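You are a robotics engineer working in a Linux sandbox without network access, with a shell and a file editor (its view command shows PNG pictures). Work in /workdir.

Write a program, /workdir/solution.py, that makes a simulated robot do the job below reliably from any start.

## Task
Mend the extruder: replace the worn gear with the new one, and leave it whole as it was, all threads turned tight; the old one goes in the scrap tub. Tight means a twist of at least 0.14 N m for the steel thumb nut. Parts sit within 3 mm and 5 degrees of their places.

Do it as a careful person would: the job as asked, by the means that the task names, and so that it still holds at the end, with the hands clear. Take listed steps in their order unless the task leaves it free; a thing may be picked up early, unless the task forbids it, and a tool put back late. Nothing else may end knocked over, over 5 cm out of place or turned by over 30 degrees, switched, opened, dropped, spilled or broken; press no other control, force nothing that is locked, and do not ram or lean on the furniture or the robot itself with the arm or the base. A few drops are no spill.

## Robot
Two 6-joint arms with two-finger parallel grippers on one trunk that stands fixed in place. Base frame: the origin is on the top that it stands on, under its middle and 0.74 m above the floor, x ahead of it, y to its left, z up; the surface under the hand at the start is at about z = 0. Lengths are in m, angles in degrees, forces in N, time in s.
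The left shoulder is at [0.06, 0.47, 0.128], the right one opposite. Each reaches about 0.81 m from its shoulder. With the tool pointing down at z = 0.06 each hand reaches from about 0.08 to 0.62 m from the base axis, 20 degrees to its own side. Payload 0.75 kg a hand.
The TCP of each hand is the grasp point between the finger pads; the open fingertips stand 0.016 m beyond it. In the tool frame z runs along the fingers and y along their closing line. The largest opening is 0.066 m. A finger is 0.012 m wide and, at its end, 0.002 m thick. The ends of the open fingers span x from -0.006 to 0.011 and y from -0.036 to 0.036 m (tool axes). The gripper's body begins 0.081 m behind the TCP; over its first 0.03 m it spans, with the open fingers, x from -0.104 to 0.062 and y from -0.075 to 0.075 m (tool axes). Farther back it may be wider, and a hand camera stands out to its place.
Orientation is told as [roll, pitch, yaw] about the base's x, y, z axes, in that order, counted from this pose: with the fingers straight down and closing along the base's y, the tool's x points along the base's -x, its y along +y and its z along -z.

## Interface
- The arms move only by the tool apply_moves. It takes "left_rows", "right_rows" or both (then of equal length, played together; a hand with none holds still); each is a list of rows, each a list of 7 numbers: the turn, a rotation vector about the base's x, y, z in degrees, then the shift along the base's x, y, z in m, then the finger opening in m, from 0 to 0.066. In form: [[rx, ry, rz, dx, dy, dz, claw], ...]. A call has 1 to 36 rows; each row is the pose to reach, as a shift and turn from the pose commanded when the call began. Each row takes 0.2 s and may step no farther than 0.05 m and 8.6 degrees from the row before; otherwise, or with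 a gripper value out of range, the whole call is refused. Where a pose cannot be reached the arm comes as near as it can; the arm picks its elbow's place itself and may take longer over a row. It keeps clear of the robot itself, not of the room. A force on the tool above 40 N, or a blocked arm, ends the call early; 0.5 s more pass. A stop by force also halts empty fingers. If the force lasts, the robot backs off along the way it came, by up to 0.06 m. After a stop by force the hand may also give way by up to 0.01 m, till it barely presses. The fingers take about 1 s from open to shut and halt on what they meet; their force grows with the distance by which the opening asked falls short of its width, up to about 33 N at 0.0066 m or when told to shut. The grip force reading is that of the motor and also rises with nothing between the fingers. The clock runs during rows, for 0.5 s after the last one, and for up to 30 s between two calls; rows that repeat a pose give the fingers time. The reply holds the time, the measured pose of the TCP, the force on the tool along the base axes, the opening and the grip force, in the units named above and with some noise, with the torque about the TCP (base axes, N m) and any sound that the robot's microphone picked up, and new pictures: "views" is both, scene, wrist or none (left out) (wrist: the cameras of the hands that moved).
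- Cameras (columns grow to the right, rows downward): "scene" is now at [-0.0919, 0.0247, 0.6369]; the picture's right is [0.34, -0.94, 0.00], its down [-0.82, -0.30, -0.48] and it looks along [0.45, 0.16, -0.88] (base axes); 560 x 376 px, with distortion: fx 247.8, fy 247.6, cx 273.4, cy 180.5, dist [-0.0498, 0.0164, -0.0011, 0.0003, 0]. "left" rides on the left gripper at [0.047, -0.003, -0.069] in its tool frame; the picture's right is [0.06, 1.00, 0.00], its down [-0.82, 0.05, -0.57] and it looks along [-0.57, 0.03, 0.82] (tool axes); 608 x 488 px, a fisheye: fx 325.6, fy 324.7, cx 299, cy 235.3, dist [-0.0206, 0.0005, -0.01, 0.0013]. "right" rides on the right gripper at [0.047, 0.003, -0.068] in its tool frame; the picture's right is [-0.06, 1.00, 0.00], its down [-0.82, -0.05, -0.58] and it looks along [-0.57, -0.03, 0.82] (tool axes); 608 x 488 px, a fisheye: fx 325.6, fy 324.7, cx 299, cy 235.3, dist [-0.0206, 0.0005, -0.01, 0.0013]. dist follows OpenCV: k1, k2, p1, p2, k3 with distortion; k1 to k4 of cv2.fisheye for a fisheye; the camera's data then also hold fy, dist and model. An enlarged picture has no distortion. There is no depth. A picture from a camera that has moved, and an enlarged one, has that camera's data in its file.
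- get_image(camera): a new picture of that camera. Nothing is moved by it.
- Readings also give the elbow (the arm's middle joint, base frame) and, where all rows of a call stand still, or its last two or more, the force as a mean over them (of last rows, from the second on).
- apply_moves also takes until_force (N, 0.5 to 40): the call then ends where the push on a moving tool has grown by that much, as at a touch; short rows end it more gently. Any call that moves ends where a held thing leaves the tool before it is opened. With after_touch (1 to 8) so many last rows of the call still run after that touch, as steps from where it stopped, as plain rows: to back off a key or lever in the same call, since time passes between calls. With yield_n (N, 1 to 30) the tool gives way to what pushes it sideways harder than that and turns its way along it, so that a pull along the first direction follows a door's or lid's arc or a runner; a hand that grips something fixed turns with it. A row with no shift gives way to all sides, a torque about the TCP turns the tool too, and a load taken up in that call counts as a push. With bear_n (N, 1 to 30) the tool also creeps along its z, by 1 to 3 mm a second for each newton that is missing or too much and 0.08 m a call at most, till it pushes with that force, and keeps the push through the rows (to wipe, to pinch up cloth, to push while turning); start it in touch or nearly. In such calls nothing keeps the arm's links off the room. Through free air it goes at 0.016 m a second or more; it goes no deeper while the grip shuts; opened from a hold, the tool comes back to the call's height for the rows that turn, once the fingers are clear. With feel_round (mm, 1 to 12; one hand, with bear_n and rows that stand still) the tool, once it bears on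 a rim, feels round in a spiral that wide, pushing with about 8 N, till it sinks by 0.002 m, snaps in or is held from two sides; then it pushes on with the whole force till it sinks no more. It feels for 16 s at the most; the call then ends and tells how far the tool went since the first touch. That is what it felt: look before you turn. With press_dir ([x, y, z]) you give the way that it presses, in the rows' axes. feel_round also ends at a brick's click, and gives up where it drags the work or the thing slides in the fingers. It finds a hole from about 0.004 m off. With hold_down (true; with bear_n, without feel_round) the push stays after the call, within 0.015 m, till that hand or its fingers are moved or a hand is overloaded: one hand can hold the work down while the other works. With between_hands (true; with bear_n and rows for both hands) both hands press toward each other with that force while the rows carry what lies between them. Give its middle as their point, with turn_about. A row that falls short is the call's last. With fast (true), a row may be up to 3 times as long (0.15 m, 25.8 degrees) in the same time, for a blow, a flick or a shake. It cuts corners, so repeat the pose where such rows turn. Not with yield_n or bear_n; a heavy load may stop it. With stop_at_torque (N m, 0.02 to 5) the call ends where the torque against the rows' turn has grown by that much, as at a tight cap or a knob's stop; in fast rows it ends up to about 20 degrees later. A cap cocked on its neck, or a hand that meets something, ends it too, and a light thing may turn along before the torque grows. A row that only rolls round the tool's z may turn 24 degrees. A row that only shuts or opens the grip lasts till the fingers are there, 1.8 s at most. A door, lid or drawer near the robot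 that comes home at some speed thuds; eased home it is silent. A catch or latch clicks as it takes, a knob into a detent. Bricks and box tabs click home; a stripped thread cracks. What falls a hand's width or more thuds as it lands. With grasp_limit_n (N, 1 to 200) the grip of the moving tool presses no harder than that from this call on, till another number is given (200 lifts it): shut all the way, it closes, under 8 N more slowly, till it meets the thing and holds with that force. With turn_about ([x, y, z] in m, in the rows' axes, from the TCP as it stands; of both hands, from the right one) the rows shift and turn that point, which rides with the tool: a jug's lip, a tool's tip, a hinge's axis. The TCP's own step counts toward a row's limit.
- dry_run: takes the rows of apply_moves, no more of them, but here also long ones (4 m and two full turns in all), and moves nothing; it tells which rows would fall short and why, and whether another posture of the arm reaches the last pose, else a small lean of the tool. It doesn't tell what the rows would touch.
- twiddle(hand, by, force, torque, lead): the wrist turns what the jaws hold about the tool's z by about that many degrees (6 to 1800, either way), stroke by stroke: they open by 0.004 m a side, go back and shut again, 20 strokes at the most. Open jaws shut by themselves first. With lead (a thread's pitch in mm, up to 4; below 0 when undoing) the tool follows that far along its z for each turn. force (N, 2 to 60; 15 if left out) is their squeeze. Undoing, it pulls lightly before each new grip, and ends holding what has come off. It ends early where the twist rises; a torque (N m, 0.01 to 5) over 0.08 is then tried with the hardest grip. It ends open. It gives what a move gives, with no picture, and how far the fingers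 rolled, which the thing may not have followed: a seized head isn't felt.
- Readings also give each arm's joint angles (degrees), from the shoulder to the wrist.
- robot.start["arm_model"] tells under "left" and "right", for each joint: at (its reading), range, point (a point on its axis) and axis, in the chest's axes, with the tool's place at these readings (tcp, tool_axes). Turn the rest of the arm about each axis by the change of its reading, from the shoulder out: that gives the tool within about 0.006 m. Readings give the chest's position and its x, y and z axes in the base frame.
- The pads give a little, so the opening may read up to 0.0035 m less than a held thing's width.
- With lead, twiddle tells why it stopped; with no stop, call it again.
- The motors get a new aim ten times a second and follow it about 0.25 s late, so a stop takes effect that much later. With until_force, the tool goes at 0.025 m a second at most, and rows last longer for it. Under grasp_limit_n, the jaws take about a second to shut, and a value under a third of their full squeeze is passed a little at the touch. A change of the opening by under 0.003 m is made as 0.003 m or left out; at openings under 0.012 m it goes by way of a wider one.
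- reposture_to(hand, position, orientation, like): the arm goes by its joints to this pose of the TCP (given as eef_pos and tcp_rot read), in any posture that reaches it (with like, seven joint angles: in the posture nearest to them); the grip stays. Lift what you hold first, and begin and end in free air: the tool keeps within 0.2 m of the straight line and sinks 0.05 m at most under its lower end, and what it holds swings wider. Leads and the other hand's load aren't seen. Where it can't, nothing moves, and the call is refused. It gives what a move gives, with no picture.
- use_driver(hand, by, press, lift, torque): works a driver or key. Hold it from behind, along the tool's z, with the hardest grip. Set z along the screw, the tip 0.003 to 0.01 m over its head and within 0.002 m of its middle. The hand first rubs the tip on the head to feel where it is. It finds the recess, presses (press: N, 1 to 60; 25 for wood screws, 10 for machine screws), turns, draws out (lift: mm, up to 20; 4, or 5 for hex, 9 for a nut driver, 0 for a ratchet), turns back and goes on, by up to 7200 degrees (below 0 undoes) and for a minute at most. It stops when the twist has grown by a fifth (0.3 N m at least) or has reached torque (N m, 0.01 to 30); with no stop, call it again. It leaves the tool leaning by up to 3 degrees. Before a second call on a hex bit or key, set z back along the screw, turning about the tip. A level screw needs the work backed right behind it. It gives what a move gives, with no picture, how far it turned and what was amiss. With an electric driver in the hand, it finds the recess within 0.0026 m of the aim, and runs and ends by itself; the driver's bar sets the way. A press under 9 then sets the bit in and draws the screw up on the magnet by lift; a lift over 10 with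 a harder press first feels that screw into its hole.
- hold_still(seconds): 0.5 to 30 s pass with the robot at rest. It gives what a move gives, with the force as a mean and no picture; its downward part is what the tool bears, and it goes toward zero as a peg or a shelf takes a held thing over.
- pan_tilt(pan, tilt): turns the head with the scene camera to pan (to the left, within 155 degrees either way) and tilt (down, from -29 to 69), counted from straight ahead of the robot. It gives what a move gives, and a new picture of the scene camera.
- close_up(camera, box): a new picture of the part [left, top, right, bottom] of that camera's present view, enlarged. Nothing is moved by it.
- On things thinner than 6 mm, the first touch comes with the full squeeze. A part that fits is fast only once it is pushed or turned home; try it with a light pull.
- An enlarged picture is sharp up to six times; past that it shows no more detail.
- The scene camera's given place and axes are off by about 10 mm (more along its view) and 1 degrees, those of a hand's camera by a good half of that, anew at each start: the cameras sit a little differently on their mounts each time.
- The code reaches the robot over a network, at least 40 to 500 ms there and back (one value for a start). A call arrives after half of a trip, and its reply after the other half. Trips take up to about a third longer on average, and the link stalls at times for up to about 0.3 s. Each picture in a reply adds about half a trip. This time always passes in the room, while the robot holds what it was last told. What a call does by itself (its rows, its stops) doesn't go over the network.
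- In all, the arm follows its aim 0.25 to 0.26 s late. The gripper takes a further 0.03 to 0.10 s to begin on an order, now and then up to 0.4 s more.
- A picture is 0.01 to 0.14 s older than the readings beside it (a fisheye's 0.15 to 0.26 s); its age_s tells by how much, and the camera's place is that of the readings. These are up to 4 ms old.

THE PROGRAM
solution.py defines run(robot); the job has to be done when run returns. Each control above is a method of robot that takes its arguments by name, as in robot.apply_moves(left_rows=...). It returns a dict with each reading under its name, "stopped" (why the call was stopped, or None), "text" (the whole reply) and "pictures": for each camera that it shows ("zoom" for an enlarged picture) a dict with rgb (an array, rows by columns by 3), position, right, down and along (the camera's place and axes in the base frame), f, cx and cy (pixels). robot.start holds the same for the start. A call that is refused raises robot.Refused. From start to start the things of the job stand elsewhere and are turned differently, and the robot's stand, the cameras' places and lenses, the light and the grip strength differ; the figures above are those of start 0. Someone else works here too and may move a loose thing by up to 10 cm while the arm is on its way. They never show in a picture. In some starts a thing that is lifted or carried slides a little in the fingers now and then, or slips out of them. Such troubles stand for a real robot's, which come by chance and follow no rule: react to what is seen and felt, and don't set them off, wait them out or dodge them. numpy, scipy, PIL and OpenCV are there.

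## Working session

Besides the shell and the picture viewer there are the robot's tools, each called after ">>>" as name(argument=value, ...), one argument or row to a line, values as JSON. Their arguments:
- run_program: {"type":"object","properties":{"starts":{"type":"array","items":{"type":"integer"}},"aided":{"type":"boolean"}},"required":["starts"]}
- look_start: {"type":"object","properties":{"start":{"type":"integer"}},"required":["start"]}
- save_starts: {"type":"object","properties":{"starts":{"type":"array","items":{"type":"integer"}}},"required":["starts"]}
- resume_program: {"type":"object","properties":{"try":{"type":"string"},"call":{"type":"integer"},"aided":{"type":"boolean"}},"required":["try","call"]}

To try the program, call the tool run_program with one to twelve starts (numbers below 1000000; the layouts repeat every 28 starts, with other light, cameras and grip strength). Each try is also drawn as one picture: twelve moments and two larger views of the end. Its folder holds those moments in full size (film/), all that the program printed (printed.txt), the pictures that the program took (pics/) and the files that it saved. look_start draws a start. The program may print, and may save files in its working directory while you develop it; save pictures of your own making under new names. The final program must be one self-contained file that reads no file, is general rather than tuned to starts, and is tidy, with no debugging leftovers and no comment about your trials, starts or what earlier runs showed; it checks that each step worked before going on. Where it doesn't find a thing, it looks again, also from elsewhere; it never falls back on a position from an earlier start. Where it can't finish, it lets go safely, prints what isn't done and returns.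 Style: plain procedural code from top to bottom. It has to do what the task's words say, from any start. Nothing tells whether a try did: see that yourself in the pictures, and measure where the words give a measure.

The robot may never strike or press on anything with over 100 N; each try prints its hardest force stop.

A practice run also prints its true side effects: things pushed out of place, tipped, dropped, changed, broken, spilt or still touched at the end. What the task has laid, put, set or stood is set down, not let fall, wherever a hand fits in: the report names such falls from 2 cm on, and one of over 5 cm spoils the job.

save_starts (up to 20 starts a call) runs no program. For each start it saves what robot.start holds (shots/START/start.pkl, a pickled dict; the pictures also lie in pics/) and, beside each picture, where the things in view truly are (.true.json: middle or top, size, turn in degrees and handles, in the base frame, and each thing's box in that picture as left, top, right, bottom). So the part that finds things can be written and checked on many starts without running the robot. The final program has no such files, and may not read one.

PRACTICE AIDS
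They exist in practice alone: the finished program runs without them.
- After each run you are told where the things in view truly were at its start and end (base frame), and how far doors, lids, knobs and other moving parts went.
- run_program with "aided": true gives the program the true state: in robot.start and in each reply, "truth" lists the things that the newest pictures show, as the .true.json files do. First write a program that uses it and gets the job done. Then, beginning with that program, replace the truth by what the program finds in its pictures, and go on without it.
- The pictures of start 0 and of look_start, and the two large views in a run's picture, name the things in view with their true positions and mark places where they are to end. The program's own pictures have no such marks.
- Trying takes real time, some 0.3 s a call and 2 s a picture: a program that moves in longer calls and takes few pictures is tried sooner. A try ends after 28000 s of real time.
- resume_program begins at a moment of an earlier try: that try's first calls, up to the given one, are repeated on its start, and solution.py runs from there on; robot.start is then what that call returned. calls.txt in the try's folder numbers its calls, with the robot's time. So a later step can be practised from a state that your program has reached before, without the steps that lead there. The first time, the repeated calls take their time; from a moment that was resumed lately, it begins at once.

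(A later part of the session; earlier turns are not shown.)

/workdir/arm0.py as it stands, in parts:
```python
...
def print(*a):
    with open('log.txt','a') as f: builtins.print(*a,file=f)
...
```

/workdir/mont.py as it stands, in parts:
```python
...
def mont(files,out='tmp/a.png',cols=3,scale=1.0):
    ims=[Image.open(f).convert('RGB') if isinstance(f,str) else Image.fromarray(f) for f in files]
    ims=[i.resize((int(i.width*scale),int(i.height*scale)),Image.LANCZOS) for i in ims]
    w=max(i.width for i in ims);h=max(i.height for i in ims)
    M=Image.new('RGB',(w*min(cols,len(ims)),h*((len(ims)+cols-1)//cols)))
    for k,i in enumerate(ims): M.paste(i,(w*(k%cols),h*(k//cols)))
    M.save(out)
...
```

>>> run_program(
  starts=[228,229,230,231,232,233,234,235,236,237,238,239],
)

```text
start 228: the program ran to its end; ended at 1529 s after 985 calls; force stops 0; side effects: none; picture: runs/057_start228/film.png
truly, at the start (base frame, m): new gear middle [0.076, -0.327, 0.014], turned 41.0 degrees; gear bridge middle [0.095, -0.02, 0.09], turned -90.0 degrees; steel thumb nut middle [0.095, 0.034, 0.101], turned -90.0 degrees; steel thumb nut middle [0.095, -0.074, 0.101], turned -90.0 degrees; worn gear middle [0.095, -0.028, 0.062], turned -90.0 degrees; scrap tub top [0.095, 0.25, 0.004], turned -90.0 degrees; leaflet middle [0.265, -0.05, 0.142], turned -92.0 degrees; gear holder middle [0.105, -0.21, 0.009], turned -90.0 degrees
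truly, at the end (base frame, m): new gear middle [0.095, -0.028, 0.062], turned 52.0 degrees; gear bridge middle [0.095, -0.019, 0.09], turned -90.0 degrees; steel thumb nut middle [0.095, 0.034, 0.101], turned 144.0 degrees; steel thumb nut middle [0.095, -0.074, 0.101], turned 171.0 degrees; worn gear middle [0.093, 0.247, 0.018], turned -91.0 degrees; scrap tub top [0.095, 0.25, 0.004], turned -90.0 degrees; scrap tub middle [0.095, 0.25, 0.015], turned -90.0 degrees; gear holder middle [0.105, -0.21, 0.009], turned -90.0 degrees; leaflet middle [0.265, -0.05, 0.142], turned -92.0 degrees
The right nut is tight: 12 of 12 strokes reached 0.17 to 0.26 N m.
The left nut is tight: 12 of 12 strokes reached 0.17 to 0.37 N m.
The gear is replaced.

start 229: the simulator could not run this start; take another

start 230: the program ran to its end; ended at 1565 s after 963 calls; force stops 0; side effects: none; picture: runs/057_start230/film.png
truly, at the start (base frame, m): new gear middle [0.012, -0.198, 0.014], turned 32.0 degrees; gear bridge middle [0.095, -0.07, 0.09], turned -90.0 degrees; steel thumb nut middle [0.095, -0.016, 0.101], turned -90.0 degrees; steel thumb nut middle [0.095, -0.124, 0.101], turned -90.0 degrees; worn gear middle [0.095, -0.078, 0.062], turned -90.0 degrees; scrap tub top [0.123, 0.075, 0.004], turned -95.0 degrees; leaflet middle [0.264, -0.07, 0.142], turned -90.0 degrees; gear holder middle [0.105, -0.26, 0.009], turned -90.0 degrees; scrap tub middle [0.123, 0.075, 0.015], turned -95.0 degrees
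truly, at the end (base frame, m): new gear middle [0.095, -0.078, 0.062], turned 22.0 degrees; gear bridge middle [0.095, -0.069, 0.09], turned -90.0 degrees; steel thumb nut middle [0.095, -0.016, 0.101], turned 141.0 degrees; steel thumb nut middle [0.095, -0.124, 0.101], turned -168.0 degrees; worn gear middle [0.12, 0.075, 0.018], turned -66.0 degrees; scrap tub top [0.123, 0.075, 0.004], turned -95.0 degrees; gear holder middle [0.105, -0.26, 0.009], turned -90.0 degrees; leaflet middle [0.264, -0.07, 0.142], turned -90.0 degrees; scrap tub middle [0.123, 0.075, 0.015], turned -95.0 degrees
The right nut is tight: 12 of 12 strokes reached 0.18 to 0.34 N m.
The left nut is tight: 12 of 12 strokes reached 0.23 to 0.27 N m.
The gear is replaced.

start 231: the program ran to its end; ended at 1695 s after 1017 calls; force stops 0; side effects: none; picture: runs/057_start231/film.png
truly, at the start (base frame, m): new gear middle [0.027, -0.296, 0.014], turned 119.0 degrees; gear bridge middle [0.095, -0.02, 0.09], turned -90.0 degrees; steel thumb nut middle [0.095, 0.034, 0.101], turned -90.0 degrees; steel thumb nut middle [0.095, -0.074, 0.101], turned -90.0 degrees; worn gear middle [0.095, -0.028, 0.062], turned -90.0 degrees; scrap tub top [0.095, 0.25, 0.004], turned -90.0 degrees; leaflet middle [0.255, -0.026, 0.142], turned -94.0 degrees; gear holder middle [0.105, -0.21, 0.009], turned -90.0 degrees
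truly, at the end (base frame, m): new gear middle [0.095, -0.028, 0.062], turned 109.0 degrees; gear bridge middle [0.095, -0.02, 0.09], turned -90.0 degrees; steel thumb nut middle [0.095, 0.034, 0.101], turned 175.0 degrees; steel thumb nut middle [0.095, -0.074, 0.101], turned 172.0 degrees; worn gear middle [0.097, 0.248, 0.018], turned -91.0 degrees; scrap tub top [0.095, 0.25, 0.004], turned -90.0 degrees; scrap tub middle [0.095, 0.25, 0.015], turned -90.0 degrees; gear holder middle [0.105, -0.21, 0.009], turned -90.0 degrees; leaflet middle [0.255, -0.026, 0.142], turned -94.0 degrees
The right nut is tight: 12 of 12 strokes reached 0.15 to 0.21 N m.
The left nut is tight: 12 of 12 strokes reached 0.15 to 0.21 N m.
The gear is replaced.

start 232: the program ran to its end; ended at 1670 s after 1010 calls; force stops 0; side effects: none; picture: runs/057_start232/film.png
truly, at the start (base frame, m): new gear middle [0.01, -0.2, 0.014], turned -38.0 degrees; gear bridge middle [0.095, -0.02, 0.09], turned -90.0 degrees; steel thumb nut middle [0.095, 0.034, 0.101], turned -90.0 degrees; steel thumb nut middle [0.095, -0.074, 0.101], turned -90.0 degrees; worn gear middle [0.095, -0.028, 0.062], turned -90.0 degrees; scrap tub top [0.095, 0.25, 0.004], turned -90.0 degrees
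truly, at the end (base frame, m): new gear middle [0.095, -0.028, 0.062], turned -50.0 degrees; gear bridge middle [0.095, -0.019, 0.09], turned -90.0 degrees; steel thumb nut middle [0.095, 0.034, 0.101], turned 176.0 degrees; steel thumb nut middle [0.095, -0.074, 0.101], turned 161.0 degrees; worn gear middle [0.089, 0.249, 0.018], turned -89.0 degrees; scrap tub top [0.095, 0.25, 0.004], turned -90.0 degrees; scrap tub middle [0.095, 0.25, 0.015], turned -90.0 degrees; gear holder middle [0.105, -0.21, 0.009], turned -90.0 degrees; leaflet middle [0.259, 0.039, 0.142], turned -91.0 degrees
The right nut is tight: 12 of 12 strokes reached 0.18 to 0.29 N m.
The left nut is tight: 12 of 12 strokes reached 0.19 to 0.27 N m.
The gear is replaced.

start 233: the program ran to its end; ended at 1621 s after 1010 calls; force stops 0; side effects: none; picture: runs/057_start233/film.png
truly, at the start (base frame, m): new gear middle [-0.006, -0.296, 0.014], turned -7.0 degrees; gear bridge middle [0.095, -0.12, 0.09], turned -90.0 degrees; steel thumb nut middle [0.095, -0.066, 0.101], turned -90.0 degrees; steel thumb nut middle [0.095, -0.174, 0.101], turned -90.0 degrees; worn gear middle [0.095, -0.128, 0.062], turned -90.0 degrees; scrap tub top [0.095, 0.15, 0.004], turned -90.0 degrees; leaflet middle [0.242, -0.141, 0.142], turned -94.0 degrees; gear holder middle [0.105, -0.31, 0.009], turned -90.0 degrees
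truly, at the end (base frame, m): new gear middle [0.095, -0.128, 0.062], turned -29.0 degrees; gear bridge middle [0.095, -0.119, 0.09], turned -90.0 degrees; steel thumb nut middle [0.095, -0.066, 0.101], turned 63.0 degrees; steel thumb nut middle [0.095, -0.174, 0.101], turned 179.0 degrees; worn gear middle [0.091, 0.149, 0.018], turned -92.0 degrees; scrap tub top [0.095, 0.15, 0.004], turned -90.0 degrees; leaflet middle [0.242, -0.141, 0.142], turned -94.0 degrees; gear holder middle [0.105, -0.31, 0.009], turned -90.0 degrees; scrap tub middle [0.095, 0.15, 0.015], turned -90.0 degrees
The right nut is tight: 12 of 12 strokes reached 0.18 to 0.26 N m.
The left nut is tight: 12 of 12 strokes reached 0.17 to 0.28 N m.
The gear is replaced.

start 234: the simulator could not run this start; take another

start 235: the program ran to its end; ended at 1490 s after 989 calls; force stops 0; side effects: none; picture: runs/057_start235/film.png
truly, at the start (base frame, m): new gear middle [0.02, -0.279, 0.019], turned -113.0 degrees; gear bridge middle [0.095, -0.12, 0.09], turned -90.0 degrees; steel thumb nut middle [0.095, -0.066, 0.101], turned -90.0 degrees; steel thumb nut middle [0.095, -0.174, 0.101], turned -90.0 degrees; worn gear middle [0.095, -0.128, 0.062], turned -90.0 degrees; scrap tub top [0.095, 0.15, 0.004], turned -90.0 degrees; leaflet middle [0.264, -0.142, 0.142], turned -90.0 degrees; gear holder middle [-0.007, -0.271, 0.009], turned -99.0 degrees
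truly, at the end (base frame, m): new gear middle [0.095, -0.128, 0.062], turned -120.0 degrees; gear bridge middle [0.095, -0.12, 0.09], turned -91.0 degrees; steel thumb nut middle [0.095, -0.066, 0.101], turned 123.0 degrees; steel thumb nut middle [0.095, -0.174, 0.101], turned -164.0 degrees; worn gear middle [0.096, 0.149, 0.018], turned -91.0 degrees; scrap tub top [0.095, 0.15, 0.004], turned -90.0 degrees; leaflet middle [0.264, -0.142, 0.142], turned -90.0 degrees; scrap tub middle [0.095, 0.15, 0.015], turned -90.0 degrees; gear holder middle [-0.007, -0.271, 0.009], turned -99.0 degrees
The right nut is tight: 12 of 12 strokes reached 0.18 to 0.28 N m.
The left nut is tight: 12 of 12 strokes reached 0.16 to 0.26 N m.
The gear is replaced.

start 236: the program ran to its end; ended at 1893 s after 1009 calls; force stops 0; side effects: none; picture: runs/057_start236/film.png
truly, at the start (base frame, m): new gear middle [0.106, -0.287, 0.019], turned -9.0 degrees; gear bridge middle [0.095, -0.02, 0.09], turned -90.0 degrees; steel thumb nut middle [0.095, 0.034, 0.101], turned -90.0 degrees; steel thumb nut middle [0.095, -0.074, 0.101], turned -90.0 degrees; worn gear middle [0.095, -0.028, 0.062], turned -90.0 degrees; scrap tub top [0.095, 0.25, 0.004], turned -90.0 degrees
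truly, at the end (base frame, m): new gear middle [0.095, -0.027, 0.062], turned 11.0 degrees; gear bridge middle [0.095, -0.02, 0.09], turned -90.0 degrees; steel thumb nut middle [0.095, 0.034, 0.101], turned 170.0 degrees; steel thumb nut middle [0.095, -0.074, 0.101], turned 167.0 degrees; worn gear middle [0.096, 0.247, 0.018], turned -91.0 degrees; scrap tub top [0.095, 0.25, 0.004], turned -90.0 degrees; scrap tub middle [0.095, 0.25, 0.015], turned -90.0 degrees; gear holder middle [0.11, -0.252, 0.009], turned -61.0 degrees; leaflet middle [0.258, 0.028, 0.142], turned -93.0 degrees
The right nut is tight: 12 of 12 strokes reached 0.23 to 0.31 N m.
The left nut is tight: 12 of 12 strokes reached 0.19 to 0.29 N m.
The gear is replaced.

start 237: the program ran to its end; ended at 1556 s after 1012 calls; force stops 0; side effects: none; picture: runs/057_start237/film.png
truly, at the start (base frame, m): new gear middle [0.186, -0.373, 0.014], turned 22.0 degrees; gear bridge middle [0.095, -0.12, 0.09], turned -90.0 degrees; steel thumb nut middle [0.095, -0.066, 0.101], turned -90.0 degrees; steel thumb nut middle [0.095, -0.174, 0.101], turned -90.0 degrees; worn gear middle [0.095, -0.128, 0.062], turned -90.0 degrees; scrap tub top [0.095, 0.15, 0.004], turned -90.0 degrees; leaflet middle [0.243, -0.105, 0.142], turned -88.0 degrees; gear holder middle [0.105, -0.31, 0.009], turned -90.0 degrees
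truly, at the end (base frame, m): new gear middle [0.095, -0.128, 0.062], turned -89.0 degrees; gear bridge middle [0.095, -0.119, 0.09], turned -90.0 degrees; steel thumb nut middle [0.095, -0.066, 0.101], turned 155.0 degrees; steel thumb nut middle [0.095, -0.174, 0.101], turned 179.0 degrees; worn gear middle [0.096, 0.145, 0.018], turned -87.0 degrees; scrap tub top [0.095, 0.15, 0.004], turned -90.0 degrees; leaflet middle [0.243, -0.105, 0.142], turned -88.0 degrees; gear holder middle [0.105, -0.31, 0.009], turned -90.0 degrees; scrap tub middle [0.095, 0.15, 0.015], turned -90.0 degrees
The right nut is tight: 12 of 12 strokes reached 0.15 to 0.25 N m.
The left nut is tight: 12 of 12 strokes reached 0.15 to 0.20 N m.
The gear is replaced.

start 238: the program ran to its end; ended at 1769 s after 971 calls; force stops 0; side effects: none; picture: runs/057_start238/film.png
truly, at the start (base frame, m): new gear middle [0.118, -0.259, 0.014], turned -112.0 degrees; gear bridge middle [0.095, -0.12, 0.09], turned -90.0 degrees; steel thumb nut middle [0.095, -0.066, 0.101], turned -90.0 degrees; steel thumb nut middle [0.095, -0.174, 0.101], turned -90.0 degrees; worn gear middle [0.095, -0.128, 0.062], turned -90.0 degrees; scrap tub top [0.095, 0.15, 0.004], turned -90.0 degrees; leaflet middle [0.255, -0.099, 0.142], turned -91.0 degrees; gear holder middle [0.105, -0.31, 0.009], turned -90.0 degrees
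truly, at the end (base frame, m): new gear middle [0.095, -0.127, 0.062], turned -91.0 degrees; gear bridge middle [0.095, -0.119, 0.09], turned -90.0 degrees; steel thumb nut middle [0.095, -0.066, 0.101], turned 142.0 degrees; steel thumb nut middle [0.095, -0.174, 0.101], turned 171.0 degrees; worn gear middle [0.094, 0.146, 0.018], turned -90.0 degrees; scrap tub top [0.095, 0.15, 0.004], turned -90.0 degrees; gear holder middle [0.105, -0.31, 0.009], turned -90.0 degrees; leaflet middle [0.255, -0.099, 0.142], turned -91.0 degrees; scrap tub middle [0.095, 0.15, 0.015], turned -90.0 degrees
The right nut is tight: 12 of 12 strokes reached 0.18 to 0.35 N m.
The left nut is tight: 12 of 12 strokes reached 0.16 to 0.29 N m.
The gear is replaced.

start 239: the program ran to its end; ended at 1739 s after 1012 calls; force stops 0; side effects: none; picture: runs/057_start239/film.png
truly, at the start (base frame, m): new gear middle [0.002, -0.18, 0.014], turned 60.0 degrees; gear bridge middle [0.095, -0.12, 0.09], turned -90.0 degrees; steel thumb nut middle [0.095, -0.066, 0.101], turned -90.0 degrees; steel thumb nut middle [0.095, -0.174, 0.101], turned -90.0 degrees; worn gear middle [0.095, -0.128, 0.062], turned -90.0 degrees; scrap tub top [0.095, 0.15, 0.004], turned -90.0 degrees; leaflet middle [0.249, -0.198, 0.142], turned -85.0 degrees; gear holder middle [0.105, -0.31, 0.009], turned -90.0 degrees
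truly, at the end (base frame, m): new gear middle [0.095, -0.128, 0.062], turned -1.0 degrees; gear bridge middle [0.095, -0.119, 0.09], turned -90.0 degrees; steel thumb nut middle [0.095, -0.066, 0.101], turned 176.0 degrees; steel thumb nut middle [0.095, -0.174, 0.101], turned 152.0 degrees; worn gear middle [0.091, 0.148, 0.018], turned -90.0 degrees; scrap tub top [0.095, 0.15, 0.004], turned -90.0 degrees; leaflet middle [0.249, -0.198, 0.142], turned -85.0 degrees; gear holder middle [0.105, -0.31, 0.009], turned -90.0 degrees; scrap tub middle [0.095, 0.15, 0.015], turned -90.0 degrees
The right nut is tight: 12 of 12 strokes reached 0.22 to 0.30 N m.
The left nut is tight: 12 of 12 strokes reached 0.21 to 0.29 N m.
The gear is replaced.
```

View /workdir/runs/057_start233/film.png

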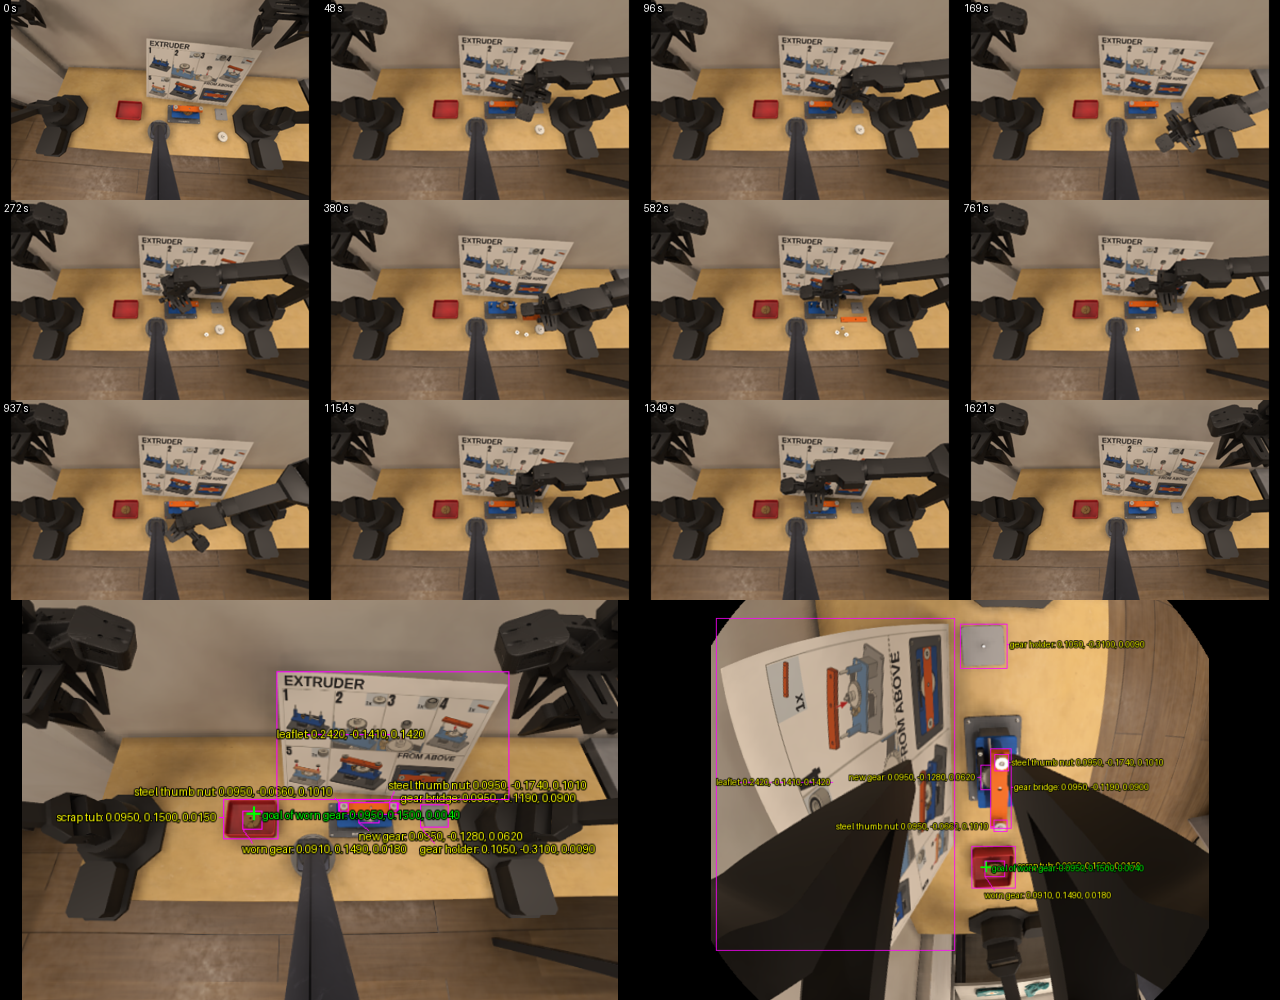

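```bash
cd /workdir && ls runs/057_start233 runs/057_start233/film && ls runs/057_start233/pics | tail -8 && tail -5 runs/057_start233/calls.txt | cut -c1-200; cat mont.py; for d in runs/057_*; do echo $d $(grep -c "" $d/calls.txt 2>/dev/null) $(grep -ci "left the tool" $d/calls.txt 2>/dev/null); done
```

```text
runs/057_start233:
calls.txt
film
film.png
pics
printed.txt
solution.py

runs/057_start233/film:
00_0s.png
01_48s.png
02_96s.png
03_169s.png
04_272s.png
05_380s.png
06_582s.png
07_761s.png
08_937s.png
09_1154s.png
10_1349s.png
11_1621s.png
662_zoom.json
662_zoom.png
708_zoom.json
708_zoom.png
712_zoom.json
712_zoom.png
892_zoom.json
892_zoom.png
1006 1618.3 s close_up
1007 1618.6 s close_up
1008 1620.0 s close_up
1009 1620.4 s close_up
1010 1620.7 s close_up
import sys
from PIL import Image
def mont(files,out='tmp/a.png',cols=3,scale=1.0):
    ims=[Image.open(f).convert('RGB') if isinstance(f,str) else Image.fromarray(f) for f in files]
    ims=[i.resize((int(i.width*scale),int(i.height*scale)),Image.LANCZOS) for i in ims]
    w=max(i.width for i in ims);h=max(i.height for i in ims)
    M=Image.new('RGB',(w*min(cols,len(ims)),h*((len(ims)+cols-1)//cols)))
    for k,i in enumerate(ims): M.paste(i,(w*(k%cols),h*(k//cols)))
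    M.save(out)
if __name__=='__main__':
    mont(sys.argv[3:],cols=int(sys.argv[1]),scale=float(sys.argv[2]))
runs/057_start228 985 0
runs/057_start230 963 0
runs/057_start231 1017 0
runs/057_start232 1010 0
runs/057_start233 1010 0
runs/057_start235 989 0
runs/057_start236 1009 0
runs/057_start237 1012 0
runs/057_start238 971 0
runs/057_start239 1012 0
```

```bash
cd /workdir && python3 - <<'E'
import glob,os,json
from PIL import Image
from mont import mont
import numpy as np
fs=[]
for d in sorted(glob.glob('runs/057_*')):
    p=sorted(glob.glob(d+'/pics/*_zoom.png'),key=lambda f:int(os.path.basename(f).split('_')[0]))
    hand=[f for f in p if Image.open(f).size==(608,608)]
    print(d,[os.path.basename(f) for f in p[-6:]],[Image.open(f).size for f in p[-6:]])
    fs.append(p[-6])
mont(fs,cols=5,scale=.5)
E
```

```text
runs/057_start228 ['862_zoom.png', '1043_zoom.png', '1044_zoom.png', '1045_zoom.png', '1046_zoom.png', '1047_zoom.png'] [(608, 608), (560, 375), (560, 375), (560, 375), (560, 375), (560, 375)]
runs/057_start230 ['852_zoom.png', '1022_zoom.png', '1023_zoom.png', '1024_zoom.png', '1025_zoom.png', '1026_zoom.png'] [(608, 608), (560, 375), (560, 375), (560, 375), (560, 375), (560, 375)]
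runs/057_start231 ['887_zoom.png', '1077_zoom.png', '1078_zoom.png', '1079_zoom.png', '1080_zoom.png', '1081_zoom.png'] [(608, 608), (560, 375), (560, 375), (560, 375), (560, 375), (560, 375)]
runs/057_start232 ['882_zoom.png', '1069_zoom.png', '1070_zoom.png', '1071_zoom.png', '1072_zoom.png', '1073_zoom.png'] [(608, 608), (560, 375), (560, 375), (560, 375), (560, 375), (560, 375)]
runs/057_start233 ['892_zoom.png', '1068_zoom.png', '1069_zoom.png', '1070_zoom.png', '1071_zoom.png', '1072_zoom.png'] [(608, 608), (560, 375), (560, 375), (560, 375), (560, 375), (560, 375)]
runs/057_start235 ['866_zoom.png', '1047_zoom.png', '1048_zoom.png', '1049_zoom.png', '1050_zoom.png', '1051_zoom.png'] [(608, 608), (560, 375), (560, 375), (560, 375), (560, 375), (560, 375)]
runs/057_start236 ['882_zoom.png', '1070_zoom.png', '1071_zoom.png', '1073_zoom.png', '1074_zoom.png', '1075_zoom.png'] [(608, 608), (560, 375), (560, 375), (560, 375), (560, 375), (560, 375)]
runs/057_start237 ['895_zoom.png', '1071_zoom.png', '1072_zoom.png', '1073_zoom.png', '1074_zoom.png', '1075_zoom.png'] [(608, 608), (560, 375), (560, 375), (560, 375), (560, 375), (560, 375)]
runs/057_start238 ['865_zoom.png', '1033_zoom.png', '1034_zoom.png', '1035_zoom.png', '1036_zoom.png', '1037_zoom.png'] [(608, 608), (560, 375), (560, 375), (560, 375), (560, 375), (560, 375)]
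runs/057_start239 ['903_zoom.png', '1074_zoom.png', '1075_zoom.png', '1076_zoom.png', '1077_zoom.png', '1078_zoom.png'] [(608, 608), (560, 375), (560, 375), (560, 375), (560, 375), (560, 375)]
```

View /workdir/tmp/a.png

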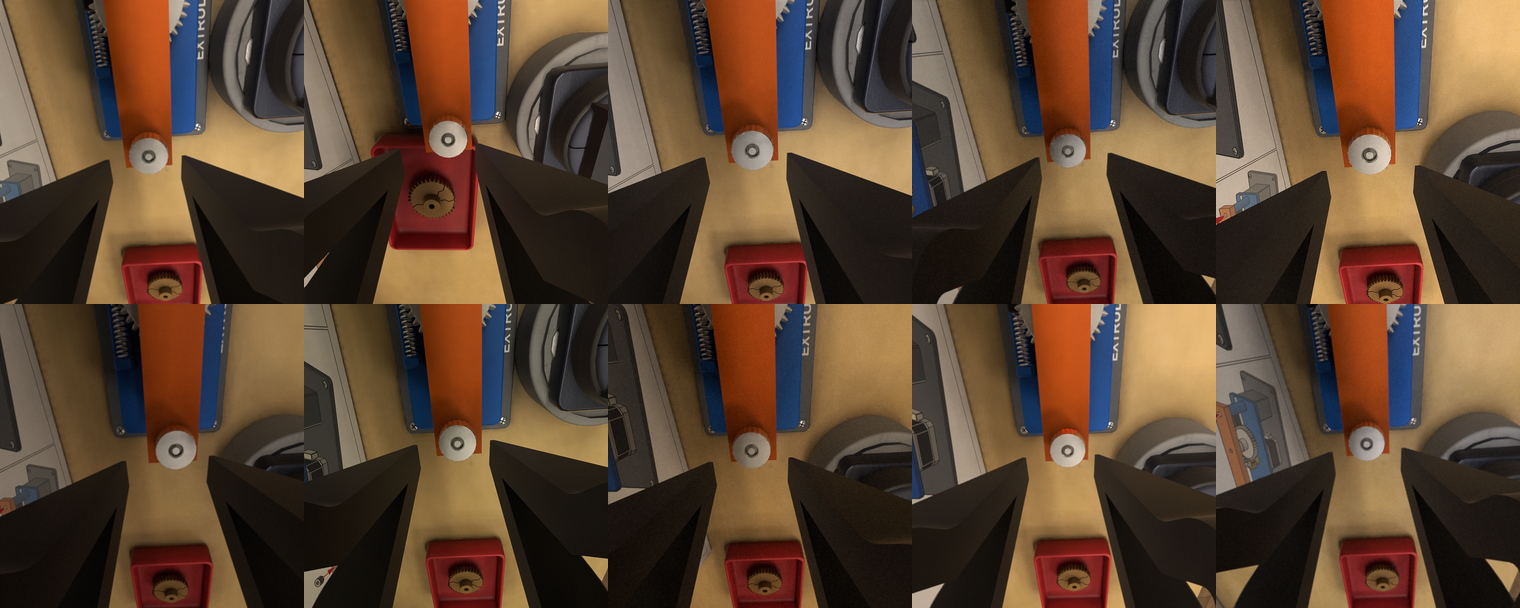

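```bash
cd /workdir && cmp solution.py final_b.py && echo same
```

```text
same
```

>>> run_program(
  starts=[240,241,242,243,244,245,246,247,248,249,250,251],
)

```text
start 240: the program ran to its end; ended at 1683 s after 1030 calls; force stops 0; side effects: none; picture: runs/058_start240/film.png
truly, at the start (base frame, m): new gear middle [0.093, -0.339, 0.014], turned -177.0 degrees; gear bridge middle [0.095, -0.02, 0.09], turned -90.0 degrees; steel thumb nut middle [0.095, 0.034, 0.101], turned -90.0 degrees; steel thumb nut middle [0.095, -0.074, 0.101], turned -90.0 degrees; worn gear middle [0.095, -0.028, 0.062], turned -90.0 degrees; scrap tub top [0.095, 0.25, 0.004], turned -90.0 degrees; leaflet middle [0.26, 0.031, 0.142], turned -87.0 degrees; gear holder middle [0.105, -0.21, 0.009], turned -90.0 degrees
truly, at the end (base frame, m): new gear middle [0.095, -0.028, 0.062], turned -168.0 degrees; gear bridge middle [0.095, -0.02, 0.09], turned -90.0 degrees; steel thumb nut middle [0.095, 0.034, 0.101], turned 151.0 degrees; steel thumb nut middle [0.095, -0.074, 0.101], turned 162.0 degrees; worn gear middle [0.093, 0.246, 0.018], turned -89.0 degrees; scrap tub top [0.095, 0.25, 0.004], turned -90.0 degrees; scrap tub middle [0.095, 0.25, 0.015], turned -90.0 degrees; gear holder middle [0.105, -0.21, 0.009], turned -90.0 degrees; leaflet middle [0.26, 0.031, 0.142], turned -87.0 degrees
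The right nut is tight: 12 of 12 strokes reached 0.20 to 0.30 N m.
The left nut is tight: 12 of 12 strokes reached 0.22 to 0.31 N m.
The gear is replaced.

start 241: the program ran to its end; ended at 798 s after 601 calls; force stops 0; side effects: none; picture: runs/058_start241/film.png
truly, at the start (base frame, m): new gear middle [0.17, -0.364, 0.014], turned -137.0 degrees; gear bridge middle [0.095, -0.12, 0.09], turned -90.0 degrees; steel thumb nut middle [0.095, -0.066, 0.101], turned -90.0 degrees; steel thumb nut middle [0.095, -0.174, 0.101], turned -90.0 degrees; worn gear middle [0.095, -0.128, 0.062], turned -90.0 degrees; scrap tub top [0.095, 0.15, 0.004], turned -90.0 degrees; leaflet middle [0.252, -0.087, 0.142], turned -94.0 degrees; gear holder middle [0.105, -0.31, 0.009], turned -90.0 degrees
truly, at the end (base frame, m): new gear middle [0.17, -0.364, 0.014], turned -137.0 degrees; gear bearing middle [0.061, -0.259, 0.004], turned -60.0 degrees; gear bridge middle [0.022, -0.229, 0.005], turned -89.0 degrees; steel thumb nut middle [-0.019, -0.188, 0.006], turned -135.0 degrees; steel thumb nut middle [-0.019, -0.228, 0.006], turned -133.0 degrees; worn gear middle [0.139, 0.024, 0.014], turned -38.0 degrees; scrap tub top [0.095, 0.15, 0.004], turned -90.0 degrees; gear holder middle [0.105, -0.31, 0.009], turned -90.0 degrees; leaflet middle [0.252, -0.087, 0.142], turned -94.0 degrees; scrap tub middle [0.095, 0.15, 0.015], turned -90.0 degrees
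Gave up: the worn gear was not found.
Not done: scrap the worn gear.
Not done: mount the new gear.
Not done: mount the bearing.
Not done: mount the bridge.
Not done: screw on the right nut.
Not done: screw on the left nut.
Not done: tighten the right nut.
Not done: tighten the left nut.
Not done: recheck the worn gear.

start 242: the program ran to its end; ended at 1690 s after 1039 calls; force stops 0; side effects: none; picture: runs/058_start242/film.png
truly, at the start (base frame, m): new gear middle [0.089, 0.083, 0.014], turned -140.0 degrees; gear bridge middle [0.095, -0.07, 0.09], turned -90.0 degrees; steel thumb nut middle [0.095, -0.016, 0.101], turned -90.0 degrees; steel thumb nut middle [0.095, -0.124, 0.101], turned -90.0 degrees; worn gear middle [0.095, -0.078, 0.062], turned -90.0 degrees; scrap tub top [0.095, 0.2, 0.004], turned -90.0 degrees
truly, at the end (base frame, m): new gear middle [0.095, -0.077, 0.062], turned -140.0 degrees; gear bridge middle [0.095, -0.07, 0.09], turned -90.0 degrees; steel thumb nut middle [0.095, -0.016, 0.101], turned -175.0 degrees; steel thumb nut middle [0.095, -0.124, 0.101], turned -176.0 degrees; worn gear middle [0.09, 0.198, 0.018], turned -90.0 degrees; scrap tub top [0.095, 0.2, 0.004], turned -90.0 degrees; gear holder middle [0.105, -0.26, 0.009], turned -90.0 degrees; scrap tub middle [0.095, 0.2, 0.015], turned -90.0 degrees; leaflet middle [0.264, -0.071, 0.142], turned -88.0 degrees
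The right nut is tight: 12 of 13 strokes reached 0.16 to 0.23 N m.
The left nut is tight: 12 of 13 strokes reached 0.14 to 0.21 N m.
The gear is replaced.

start 243: the program ran to its end; ended at 1447 s after 999 calls; force stops 0; side effects: none; picture: runs/058_start243/film.png
truly, at the start (base frame, m): new gear middle [-0.002, -0.248, 0.014], turned 159.0 degrees; gear bridge middle [0.095, -0.02, 0.09], turned -90.0 degrees; steel thumb nut middle [0.095, 0.034, 0.101], turned -90.0 degrees; steel thumb nut middle [0.095, -0.074, 0.101], turned -90.0 degrees; worn gear middle [0.095, -0.028, 0.062], turned -90.0 degrees; scrap tub top [0.095, 0.25, 0.004], turned -90.0 degrees; leaflet middle [0.257, -0.074, 0.142], turned -90.0 degrees; gear holder middle [0.105, -0.21, 0.009], turned -90.0 degrees
truly, at the end (base frame, m): new gear middle [0.095, -0.028, 0.062], turned 148.0 degrees; gear bridge middle [0.095, -0.02, 0.09], turned -90.0 degrees; steel thumb nut middle [0.095, 0.034, 0.101], turned 151.0 degrees; steel thumb nut middle [0.095, -0.074, 0.101], turned 171.0 degrees; worn gear middle [0.09, 0.247, 0.018], turned -88.0 degrees; scrap tub top [0.095, 0.25, 0.004], turned -90.0 degrees; scrap tub middle [0.095, 0.25, 0.015], turned -90.0 degrees; gear holder middle [0.105, -0.21, 0.009], turned -90.0 degrees; leaflet middle [0.257, -0.074, 0.142], turned -90.0 degrees
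The right nut is tight: 12 of 12 strokes reached 0.17 to 0.28 N m.
The left nut is tight: 12 of 12 strokes reached 0.17 to 0.28 N m.
The gear is replaced.

start 244: the program ran to its end; ended at 1688 s after 1063 calls; force stops 0; side effects: none; picture: runs/058_start244/film.png
truly, at the start (base frame, m): new gear middle [-0.002, -0.179, 0.014], turned 29.0 degrees; gear bridge middle [0.095, -0.12, 0.09], turned -90.0 degrees; steel thumb nut middle [0.095, -0.066, 0.101], turned -90.0 degrees; steel thumb nut middle [0.095, -0.174, 0.101], turned -90.0 degrees; worn gear middle [0.095, -0.128, 0.062], turned -90.0 degrees; scrap tub top [0.095, 0.15, 0.004], turned -90.0 degrees; leaflet middle [0.268, -0.113, 0.142], turned -91.0 degrees; gear holder middle [0.105, -0.31, 0.009], turned -90.0 degrees
truly, at the end (base frame, m): new gear middle [0.095, -0.128, 0.062], turned -20.0 degrees; gear bridge middle [0.096, -0.119, 0.09], turned -90.0 degrees; steel thumb nut middle [0.095, -0.066, 0.101], turned 156.0 degrees; steel thumb nut middle [0.095, -0.174, 0.101], turned 134.0 degrees; worn gear middle [0.098, 0.15, 0.018], turned -91.0 degrees; scrap tub top [0.095, 0.15, 0.004], turned -90.0 degrees; leaflet middle [0.268, -0.113, 0.142], turned -91.0 degrees; gear holder middle [0.105, -0.31, 0.009], turned -90.0 degrees; scrap tub middle [0.095, 0.15, 0.015], turned -90.0 degrees
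The right nut is tight: 12 of 12 strokes reached 0.14 to 0.23 N m.
The left nut is tight: 12 of 18 strokes reached 0.14 to 0.45 N m.
The gear is replaced.

start 245: the program ran to its end; ended at 1520 s after 1018 calls; force stops 0; side effects: none; picture: runs/058_start245/film.png
truly, at the start (base frame, m): new gear middle [-0.002, -0.217, 0.014], turned -83.0 degrees; gear bridge middle [0.095, -0.12, 0.09], turned -90.0 degrees; steel thumb nut middle [0.095, -0.066, 0.101], turned -90.0 degrees; steel thumb nut middle [0.095, -0.174, 0.101], turned -90.0 degrees; worn gear middle [0.095, -0.128, 0.062], turned -90.0 degrees; scrap tub top [0.095, 0.15, 0.004], turned -90.0 degrees; leaflet middle [0.254, -0.167, 0.142], turned -87.0 degrees; gear holder middle [0.105, -0.31, 0.009], turned -90.0 degrees
truly, at the end (base frame, m): new gear middle [0.095, -0.127, 0.062], turned -19.0 degrees; gear bridge middle [0.095, -0.119, 0.09], turned -90.0 degrees; steel thumb nut middle [0.095, -0.066, 0.101], turned -22.0 degrees; steel thumb nut middle [0.095, -0.174, 0.101], turned 135.0 degrees; worn gear middle [0.093, 0.147, 0.018], turned -90.0 degrees; scrap tub top [0.095, 0.15, 0.004], turned -90.0 degrees; leaflet middle [0.254, -0.167, 0.142], turned -87.0 degrees; gear holder middle [0.105, -0.31, 0.009], turned -90.0 degrees; scrap tub middle [0.095, 0.15, 0.015], turned -90.0 degrees
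The right nut is tight: 12 of 12 strokes reached 0.16 to 0.26 N m.
The left nut is tight: 12 of 12 strokes reached 0.15 to 0.21 N m.
The gear is replaced.

start 246: the program ran to its end; ended at 1562 s after 1171 calls; force stops 0; side effects: none; picture: runs/058_start246/film.png
truly, at the start (base frame, m): new gear middle [0.056, -0.335, 0.014], turned -26.0 degrees; gear bridge middle [0.095, -0.02, 0.09], turned -90.0 degrees; steel thumb nut middle [0.095, 0.034, 0.101], turned -90.0 degrees; steel thumb nut middle [0.095, -0.074, 0.101], turned -90.0 degrees; worn gear middle [0.095, -0.028, 0.062], turned -90.0 degrees; scrap tub top [0.095, 0.25, 0.004], turned -90.0 degrees; leaflet middle [0.258, -0.073, 0.142], turned -91.0 degrees; gear holder middle [0.105, -0.21, 0.009], turned -90.0 degrees
truly, at the end (base frame, m): new gear middle [0.095, -0.028, 0.062], turned -8.0 degrees; gear bridge middle [0.095, -0.019, 0.09], turned -90.0 degrees; steel thumb nut middle [0.095, 0.034, 0.101], turned 172.0 degrees; steel thumb nut middle [0.095, -0.074, 0.101], turned 171.0 degrees; worn gear middle [0.093, 0.249, 0.018], turned -90.0 degrees; scrap tub top [0.095, 0.25, 0.004], turned -90.0 degrees; scrap tub middle [0.095, 0.25, 0.015], turned -90.0 degrees; leaflet middle [0.258, -0.073, 0.142], turned -91.0 degrees; gear holder middle [0.105, -0.21, 0.009], turned -90.0 degrees
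The right nut is tight: 12 of 12 strokes reached 0.21 to 0.30 N m.
The left nut is tight: 12 of 12 strokes reached 0.21 to 0.27 N m.
The gear is replaced.

start 247: the program ran to its end; ended at 1454 s after 994 calls; force stops 0; side effects: none; picture: runs/058_start247/film.png
truly, at the start (base frame, m): new gear middle [0.092, -0.267, 0.014], turned -57.0 degrees; gear bridge middle [0.095, -0.12, 0.09], turned -90.0 degrees; steel thumb nut middle [0.095, -0.066, 0.101], turned -90.0 degrees; steel thumb nut middle [0.095, -0.174, 0.101], turned -90.0 degrees; worn gear middle [0.095, -0.128, 0.062], turned -90.0 degrees; scrap tub top [0.095, 0.15, 0.004], turned -90.0 degrees; leaflet middle [0.249, -0.145, 0.142], turned -92.0 degrees; gear holder middle [0.105, -0.31, 0.009], turned -90.0 degrees
truly, at the end (base frame, m): new gear middle [0.095, -0.128, 0.062], turned -21.0 degrees; gear bridge middle [0.095, -0.12, 0.09], turned -90.0 degrees; steel thumb nut middle [0.095, -0.066, 0.101], turned 172.0 degrees; steel thumb nut middle [0.095, -0.174, 0.101], turned 156.0 degrees; worn gear middle [0.098, 0.147, 0.018], turned -91.0 degrees; scrap tub top [0.095, 0.15, 0.004], turned -90.0 degrees; leaflet middle [0.249, -0.145, 0.142], turned -92.0 degrees; gear holder middle [0.105, -0.31, 0.009], turned -90.0 degrees; scrap tub middle [0.095, 0.15, 0.015], turned -90.0 degrees
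The right nut is tight: 12 of 12 strokes reached 0.17 to 0.45 N m.
The left nut is tight: 12 of 13 strokes reached 0.18 to 0.25 N m.
The gear is replaced.

start 248: the program ran to its end; ended at 1710 s after 980 calls; force stops 0; side effects: none; picture: runs/058_start248/film.png
truly, at the start (base frame, m): new gear middle [0.013, -0.287, 0.019], turned -43.0 degrees; gear bridge middle [0.095, -0.12, 0.09], turned -90.0 degrees; steel thumb nut middle [0.095, -0.066, 0.101], turned -90.0 degrees; steel thumb nut middle [0.095, -0.174, 0.101], turned -90.0 degrees; worn gear middle [0.095, -0.128, 0.062], turned -90.0 degrees; scrap tub top [0.095, 0.15, 0.004], turned -90.0 degrees; leaflet middle [0.253, -0.174, 0.142], turned -88.0 degrees; gear holder middle [0.034, -0.258, 0.009], turned -84.0 degrees
truly, at the end (base frame, m): new gear middle [0.095, -0.128, 0.062], turned -61.0 degrees; gear bridge middle [0.096, -0.12, 0.09], turned -90.0 degrees; steel thumb nut middle [0.095, -0.066, 0.101], turned -135.0 degrees; steel thumb nut middle [0.095, -0.174, 0.101], turned 148.0 degrees; worn gear middle [0.093, 0.149, 0.018], turned -91.0 degrees; scrap tub top [0.095, 0.15, 0.004], turned -90.0 degrees; leaflet middle [0.253, -0.174, 0.142], turned -88.0 degrees; gear holder middle [0.034, -0.258, 0.009], turned -84.0 degrees; scrap tub middle [0.095, 0.15, 0.015], turned -90.0 degrees
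The right nut is tight: 12 of 12 strokes reached 0.15 to 0.43 N m.
The left nut is tight: 12 of 12 strokes reached 0.20 to 0.26 N m.
The gear is replaced.

start 249: the program ran to its end; ended at 1512 s after 993 calls; force stops 0; side effects: none; picture: runs/058_start249/film.png
truly, at the start (base frame, m): new gear middle [0.082, -0.163, 0.014], turned 135.0 degrees; gear bridge middle [0.095, -0.07, 0.09], turned -90.0 degrees; steel thumb nut middle [0.095, -0.016, 0.101], turned -90.0 degrees; steel thumb nut middle [0.095, -0.124, 0.101], turned -90.0 degrees; worn gear middle [0.095, -0.078, 0.062], turned -90.0 degrees; scrap tub top [0.095, 0.2, 0.004], turned -90.0 degrees; gear holder middle [0.105, -0.26, 0.009], turned -90.0 degrees; leaflet middle [0.243, -0.018, 0.142], turned -92.0 degrees
truly, at the end (base frame, m): new gear middle [0.095, -0.078, 0.062], turned 140.0 degrees; gear bridge middle [0.096, -0.069, 0.09], turned -90.0 degrees; steel thumb nut middle [0.095, -0.016, 0.101], turned 153.0 degrees; steel thumb nut middle [0.095, -0.124, 0.101], turned 174.0 degrees; worn gear middle [0.094, 0.197, 0.018], turned -89.0 degrees; scrap tub top [0.095, 0.2, 0.004], turned -90.0 degrees; gear holder middle [0.105, -0.26, 0.009], turned -90.0 degrees; scrap tub middle [0.095, 0.2, 0.015], turned -90.0 degrees; leaflet middle [0.243, -0.018, 0.142], turned -92.0 degrees
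The right nut is tight: 12 of 12 strokes reached 0.19 to 0.30 N m.
The left nut is tight: 12 of 12 strokes reached 0.21 to 0.30 N m.
The gear is replaced.

start 250: the program ran to its end; ended at 2145 s after 1242 calls; force stops 0; side effects: none; picture: runs/058_start250/film.png
truly, at the start (base frame, m): new gear middle [0.004, -0.242, 0.014], turned 92.0 degrees; gear bridge middle [0.095, -0.02, 0.09], turned -90.0 degrees; steel thumb nut middle [0.095, 0.034, 0.101], turned -90.0 degrees; steel thumb nut middle [0.095, -0.074, 0.101], turned -90.0 degrees; worn gear middle [0.095, -0.028, 0.062], turned -90.0 degrees; scrap tub top [0.095, 0.25, 0.004], turned -90.0 degrees
truly, at the end (base frame, m): new gear middle [0.095, -0.028, 0.062], turned -171.0 degrees; gear bridge middle [0.095, -0.019, 0.09], turned -90.0 degrees; steel thumb nut middle [0.095, 0.034, 0.101], turned 92.0 degrees; steel thumb nut middle [0.095, -0.074, 0.101], turned 179.0 degrees; worn gear middle [0.093, 0.253, 0.018], turned -91.0 degrees; scrap tub top [0.095, 0.25, 0.004], turned -90.0 degrees; scrap tub middle [0.095, 0.25, 0.015], turned -90.0 degrees; leaflet middle [0.239, 0.068, 0.142], turned -91.0 degrees; gear holder middle [0.105, -0.21, 0.009], turned -90.0 degrees
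The right nut is tight: 12 of 28 strokes reached 0.14 to 0.18 N m.
The left nut is tight: 12 of 13 strokes reached 0.14 to 0.17 N m.
The gear is replaced.

start 251: the program ran to its end; ended at 1439 s after 984 calls; force stops 0; side effects: none; picture: runs/058_start251/film.png
truly, at the start (base frame, m): new gear middle [0.14, -0.248, 0.014], turned 70.0 degrees; gear bridge middle [0.095, -0.12, 0.09], turned -90.0 degrees; steel thumb nut middle [0.095, -0.066, 0.101], turned -90.0 degrees; steel thumb nut middle [0.095, -0.174, 0.101], turned -90.0 degrees; worn gear middle [0.095, -0.128, 0.062], turned -90.0 degrees; scrap tub top [0.095, 0.15, 0.004], turned -90.0 degrees; leaflet middle [0.271, -0.139, 0.142], turned -90.0 degrees; gear holder middle [0.105, -0.31, 0.009], turned -90.0 degrees
truly, at the end (base frame, m): new gear middle [0.095, -0.128, 0.062], turned 69.0 degrees; gear bridge middle [0.096, -0.119, 0.09], turned -90.0 degrees; steel thumb nut middle [0.095, -0.066, 0.101], turned 172.0 degrees; steel thumb nut middle [0.095, -0.174, 0.101], turned 172.0 degrees; worn gear middle [0.098, 0.146, 0.018], turned -92.0 degrees; scrap tub top [0.095, 0.15, 0.004], turned -90.0 degrees; leaflet middle [0.271, -0.139, 0.142], turned -90.0 degrees; gear holder middle [0.105, -0.31, 0.009], turned -90.0 degrees; scrap tub middle [0.095, 0.15, 0.015], turned -90.0 degrees
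The right nut is tight: 12 of 12 strokes reached 0.16 to 0.29 N m.
The left nut is tight: 12 of 12 strokes reached 0.14 to 0.28 N m.
The gear is replaced.
```

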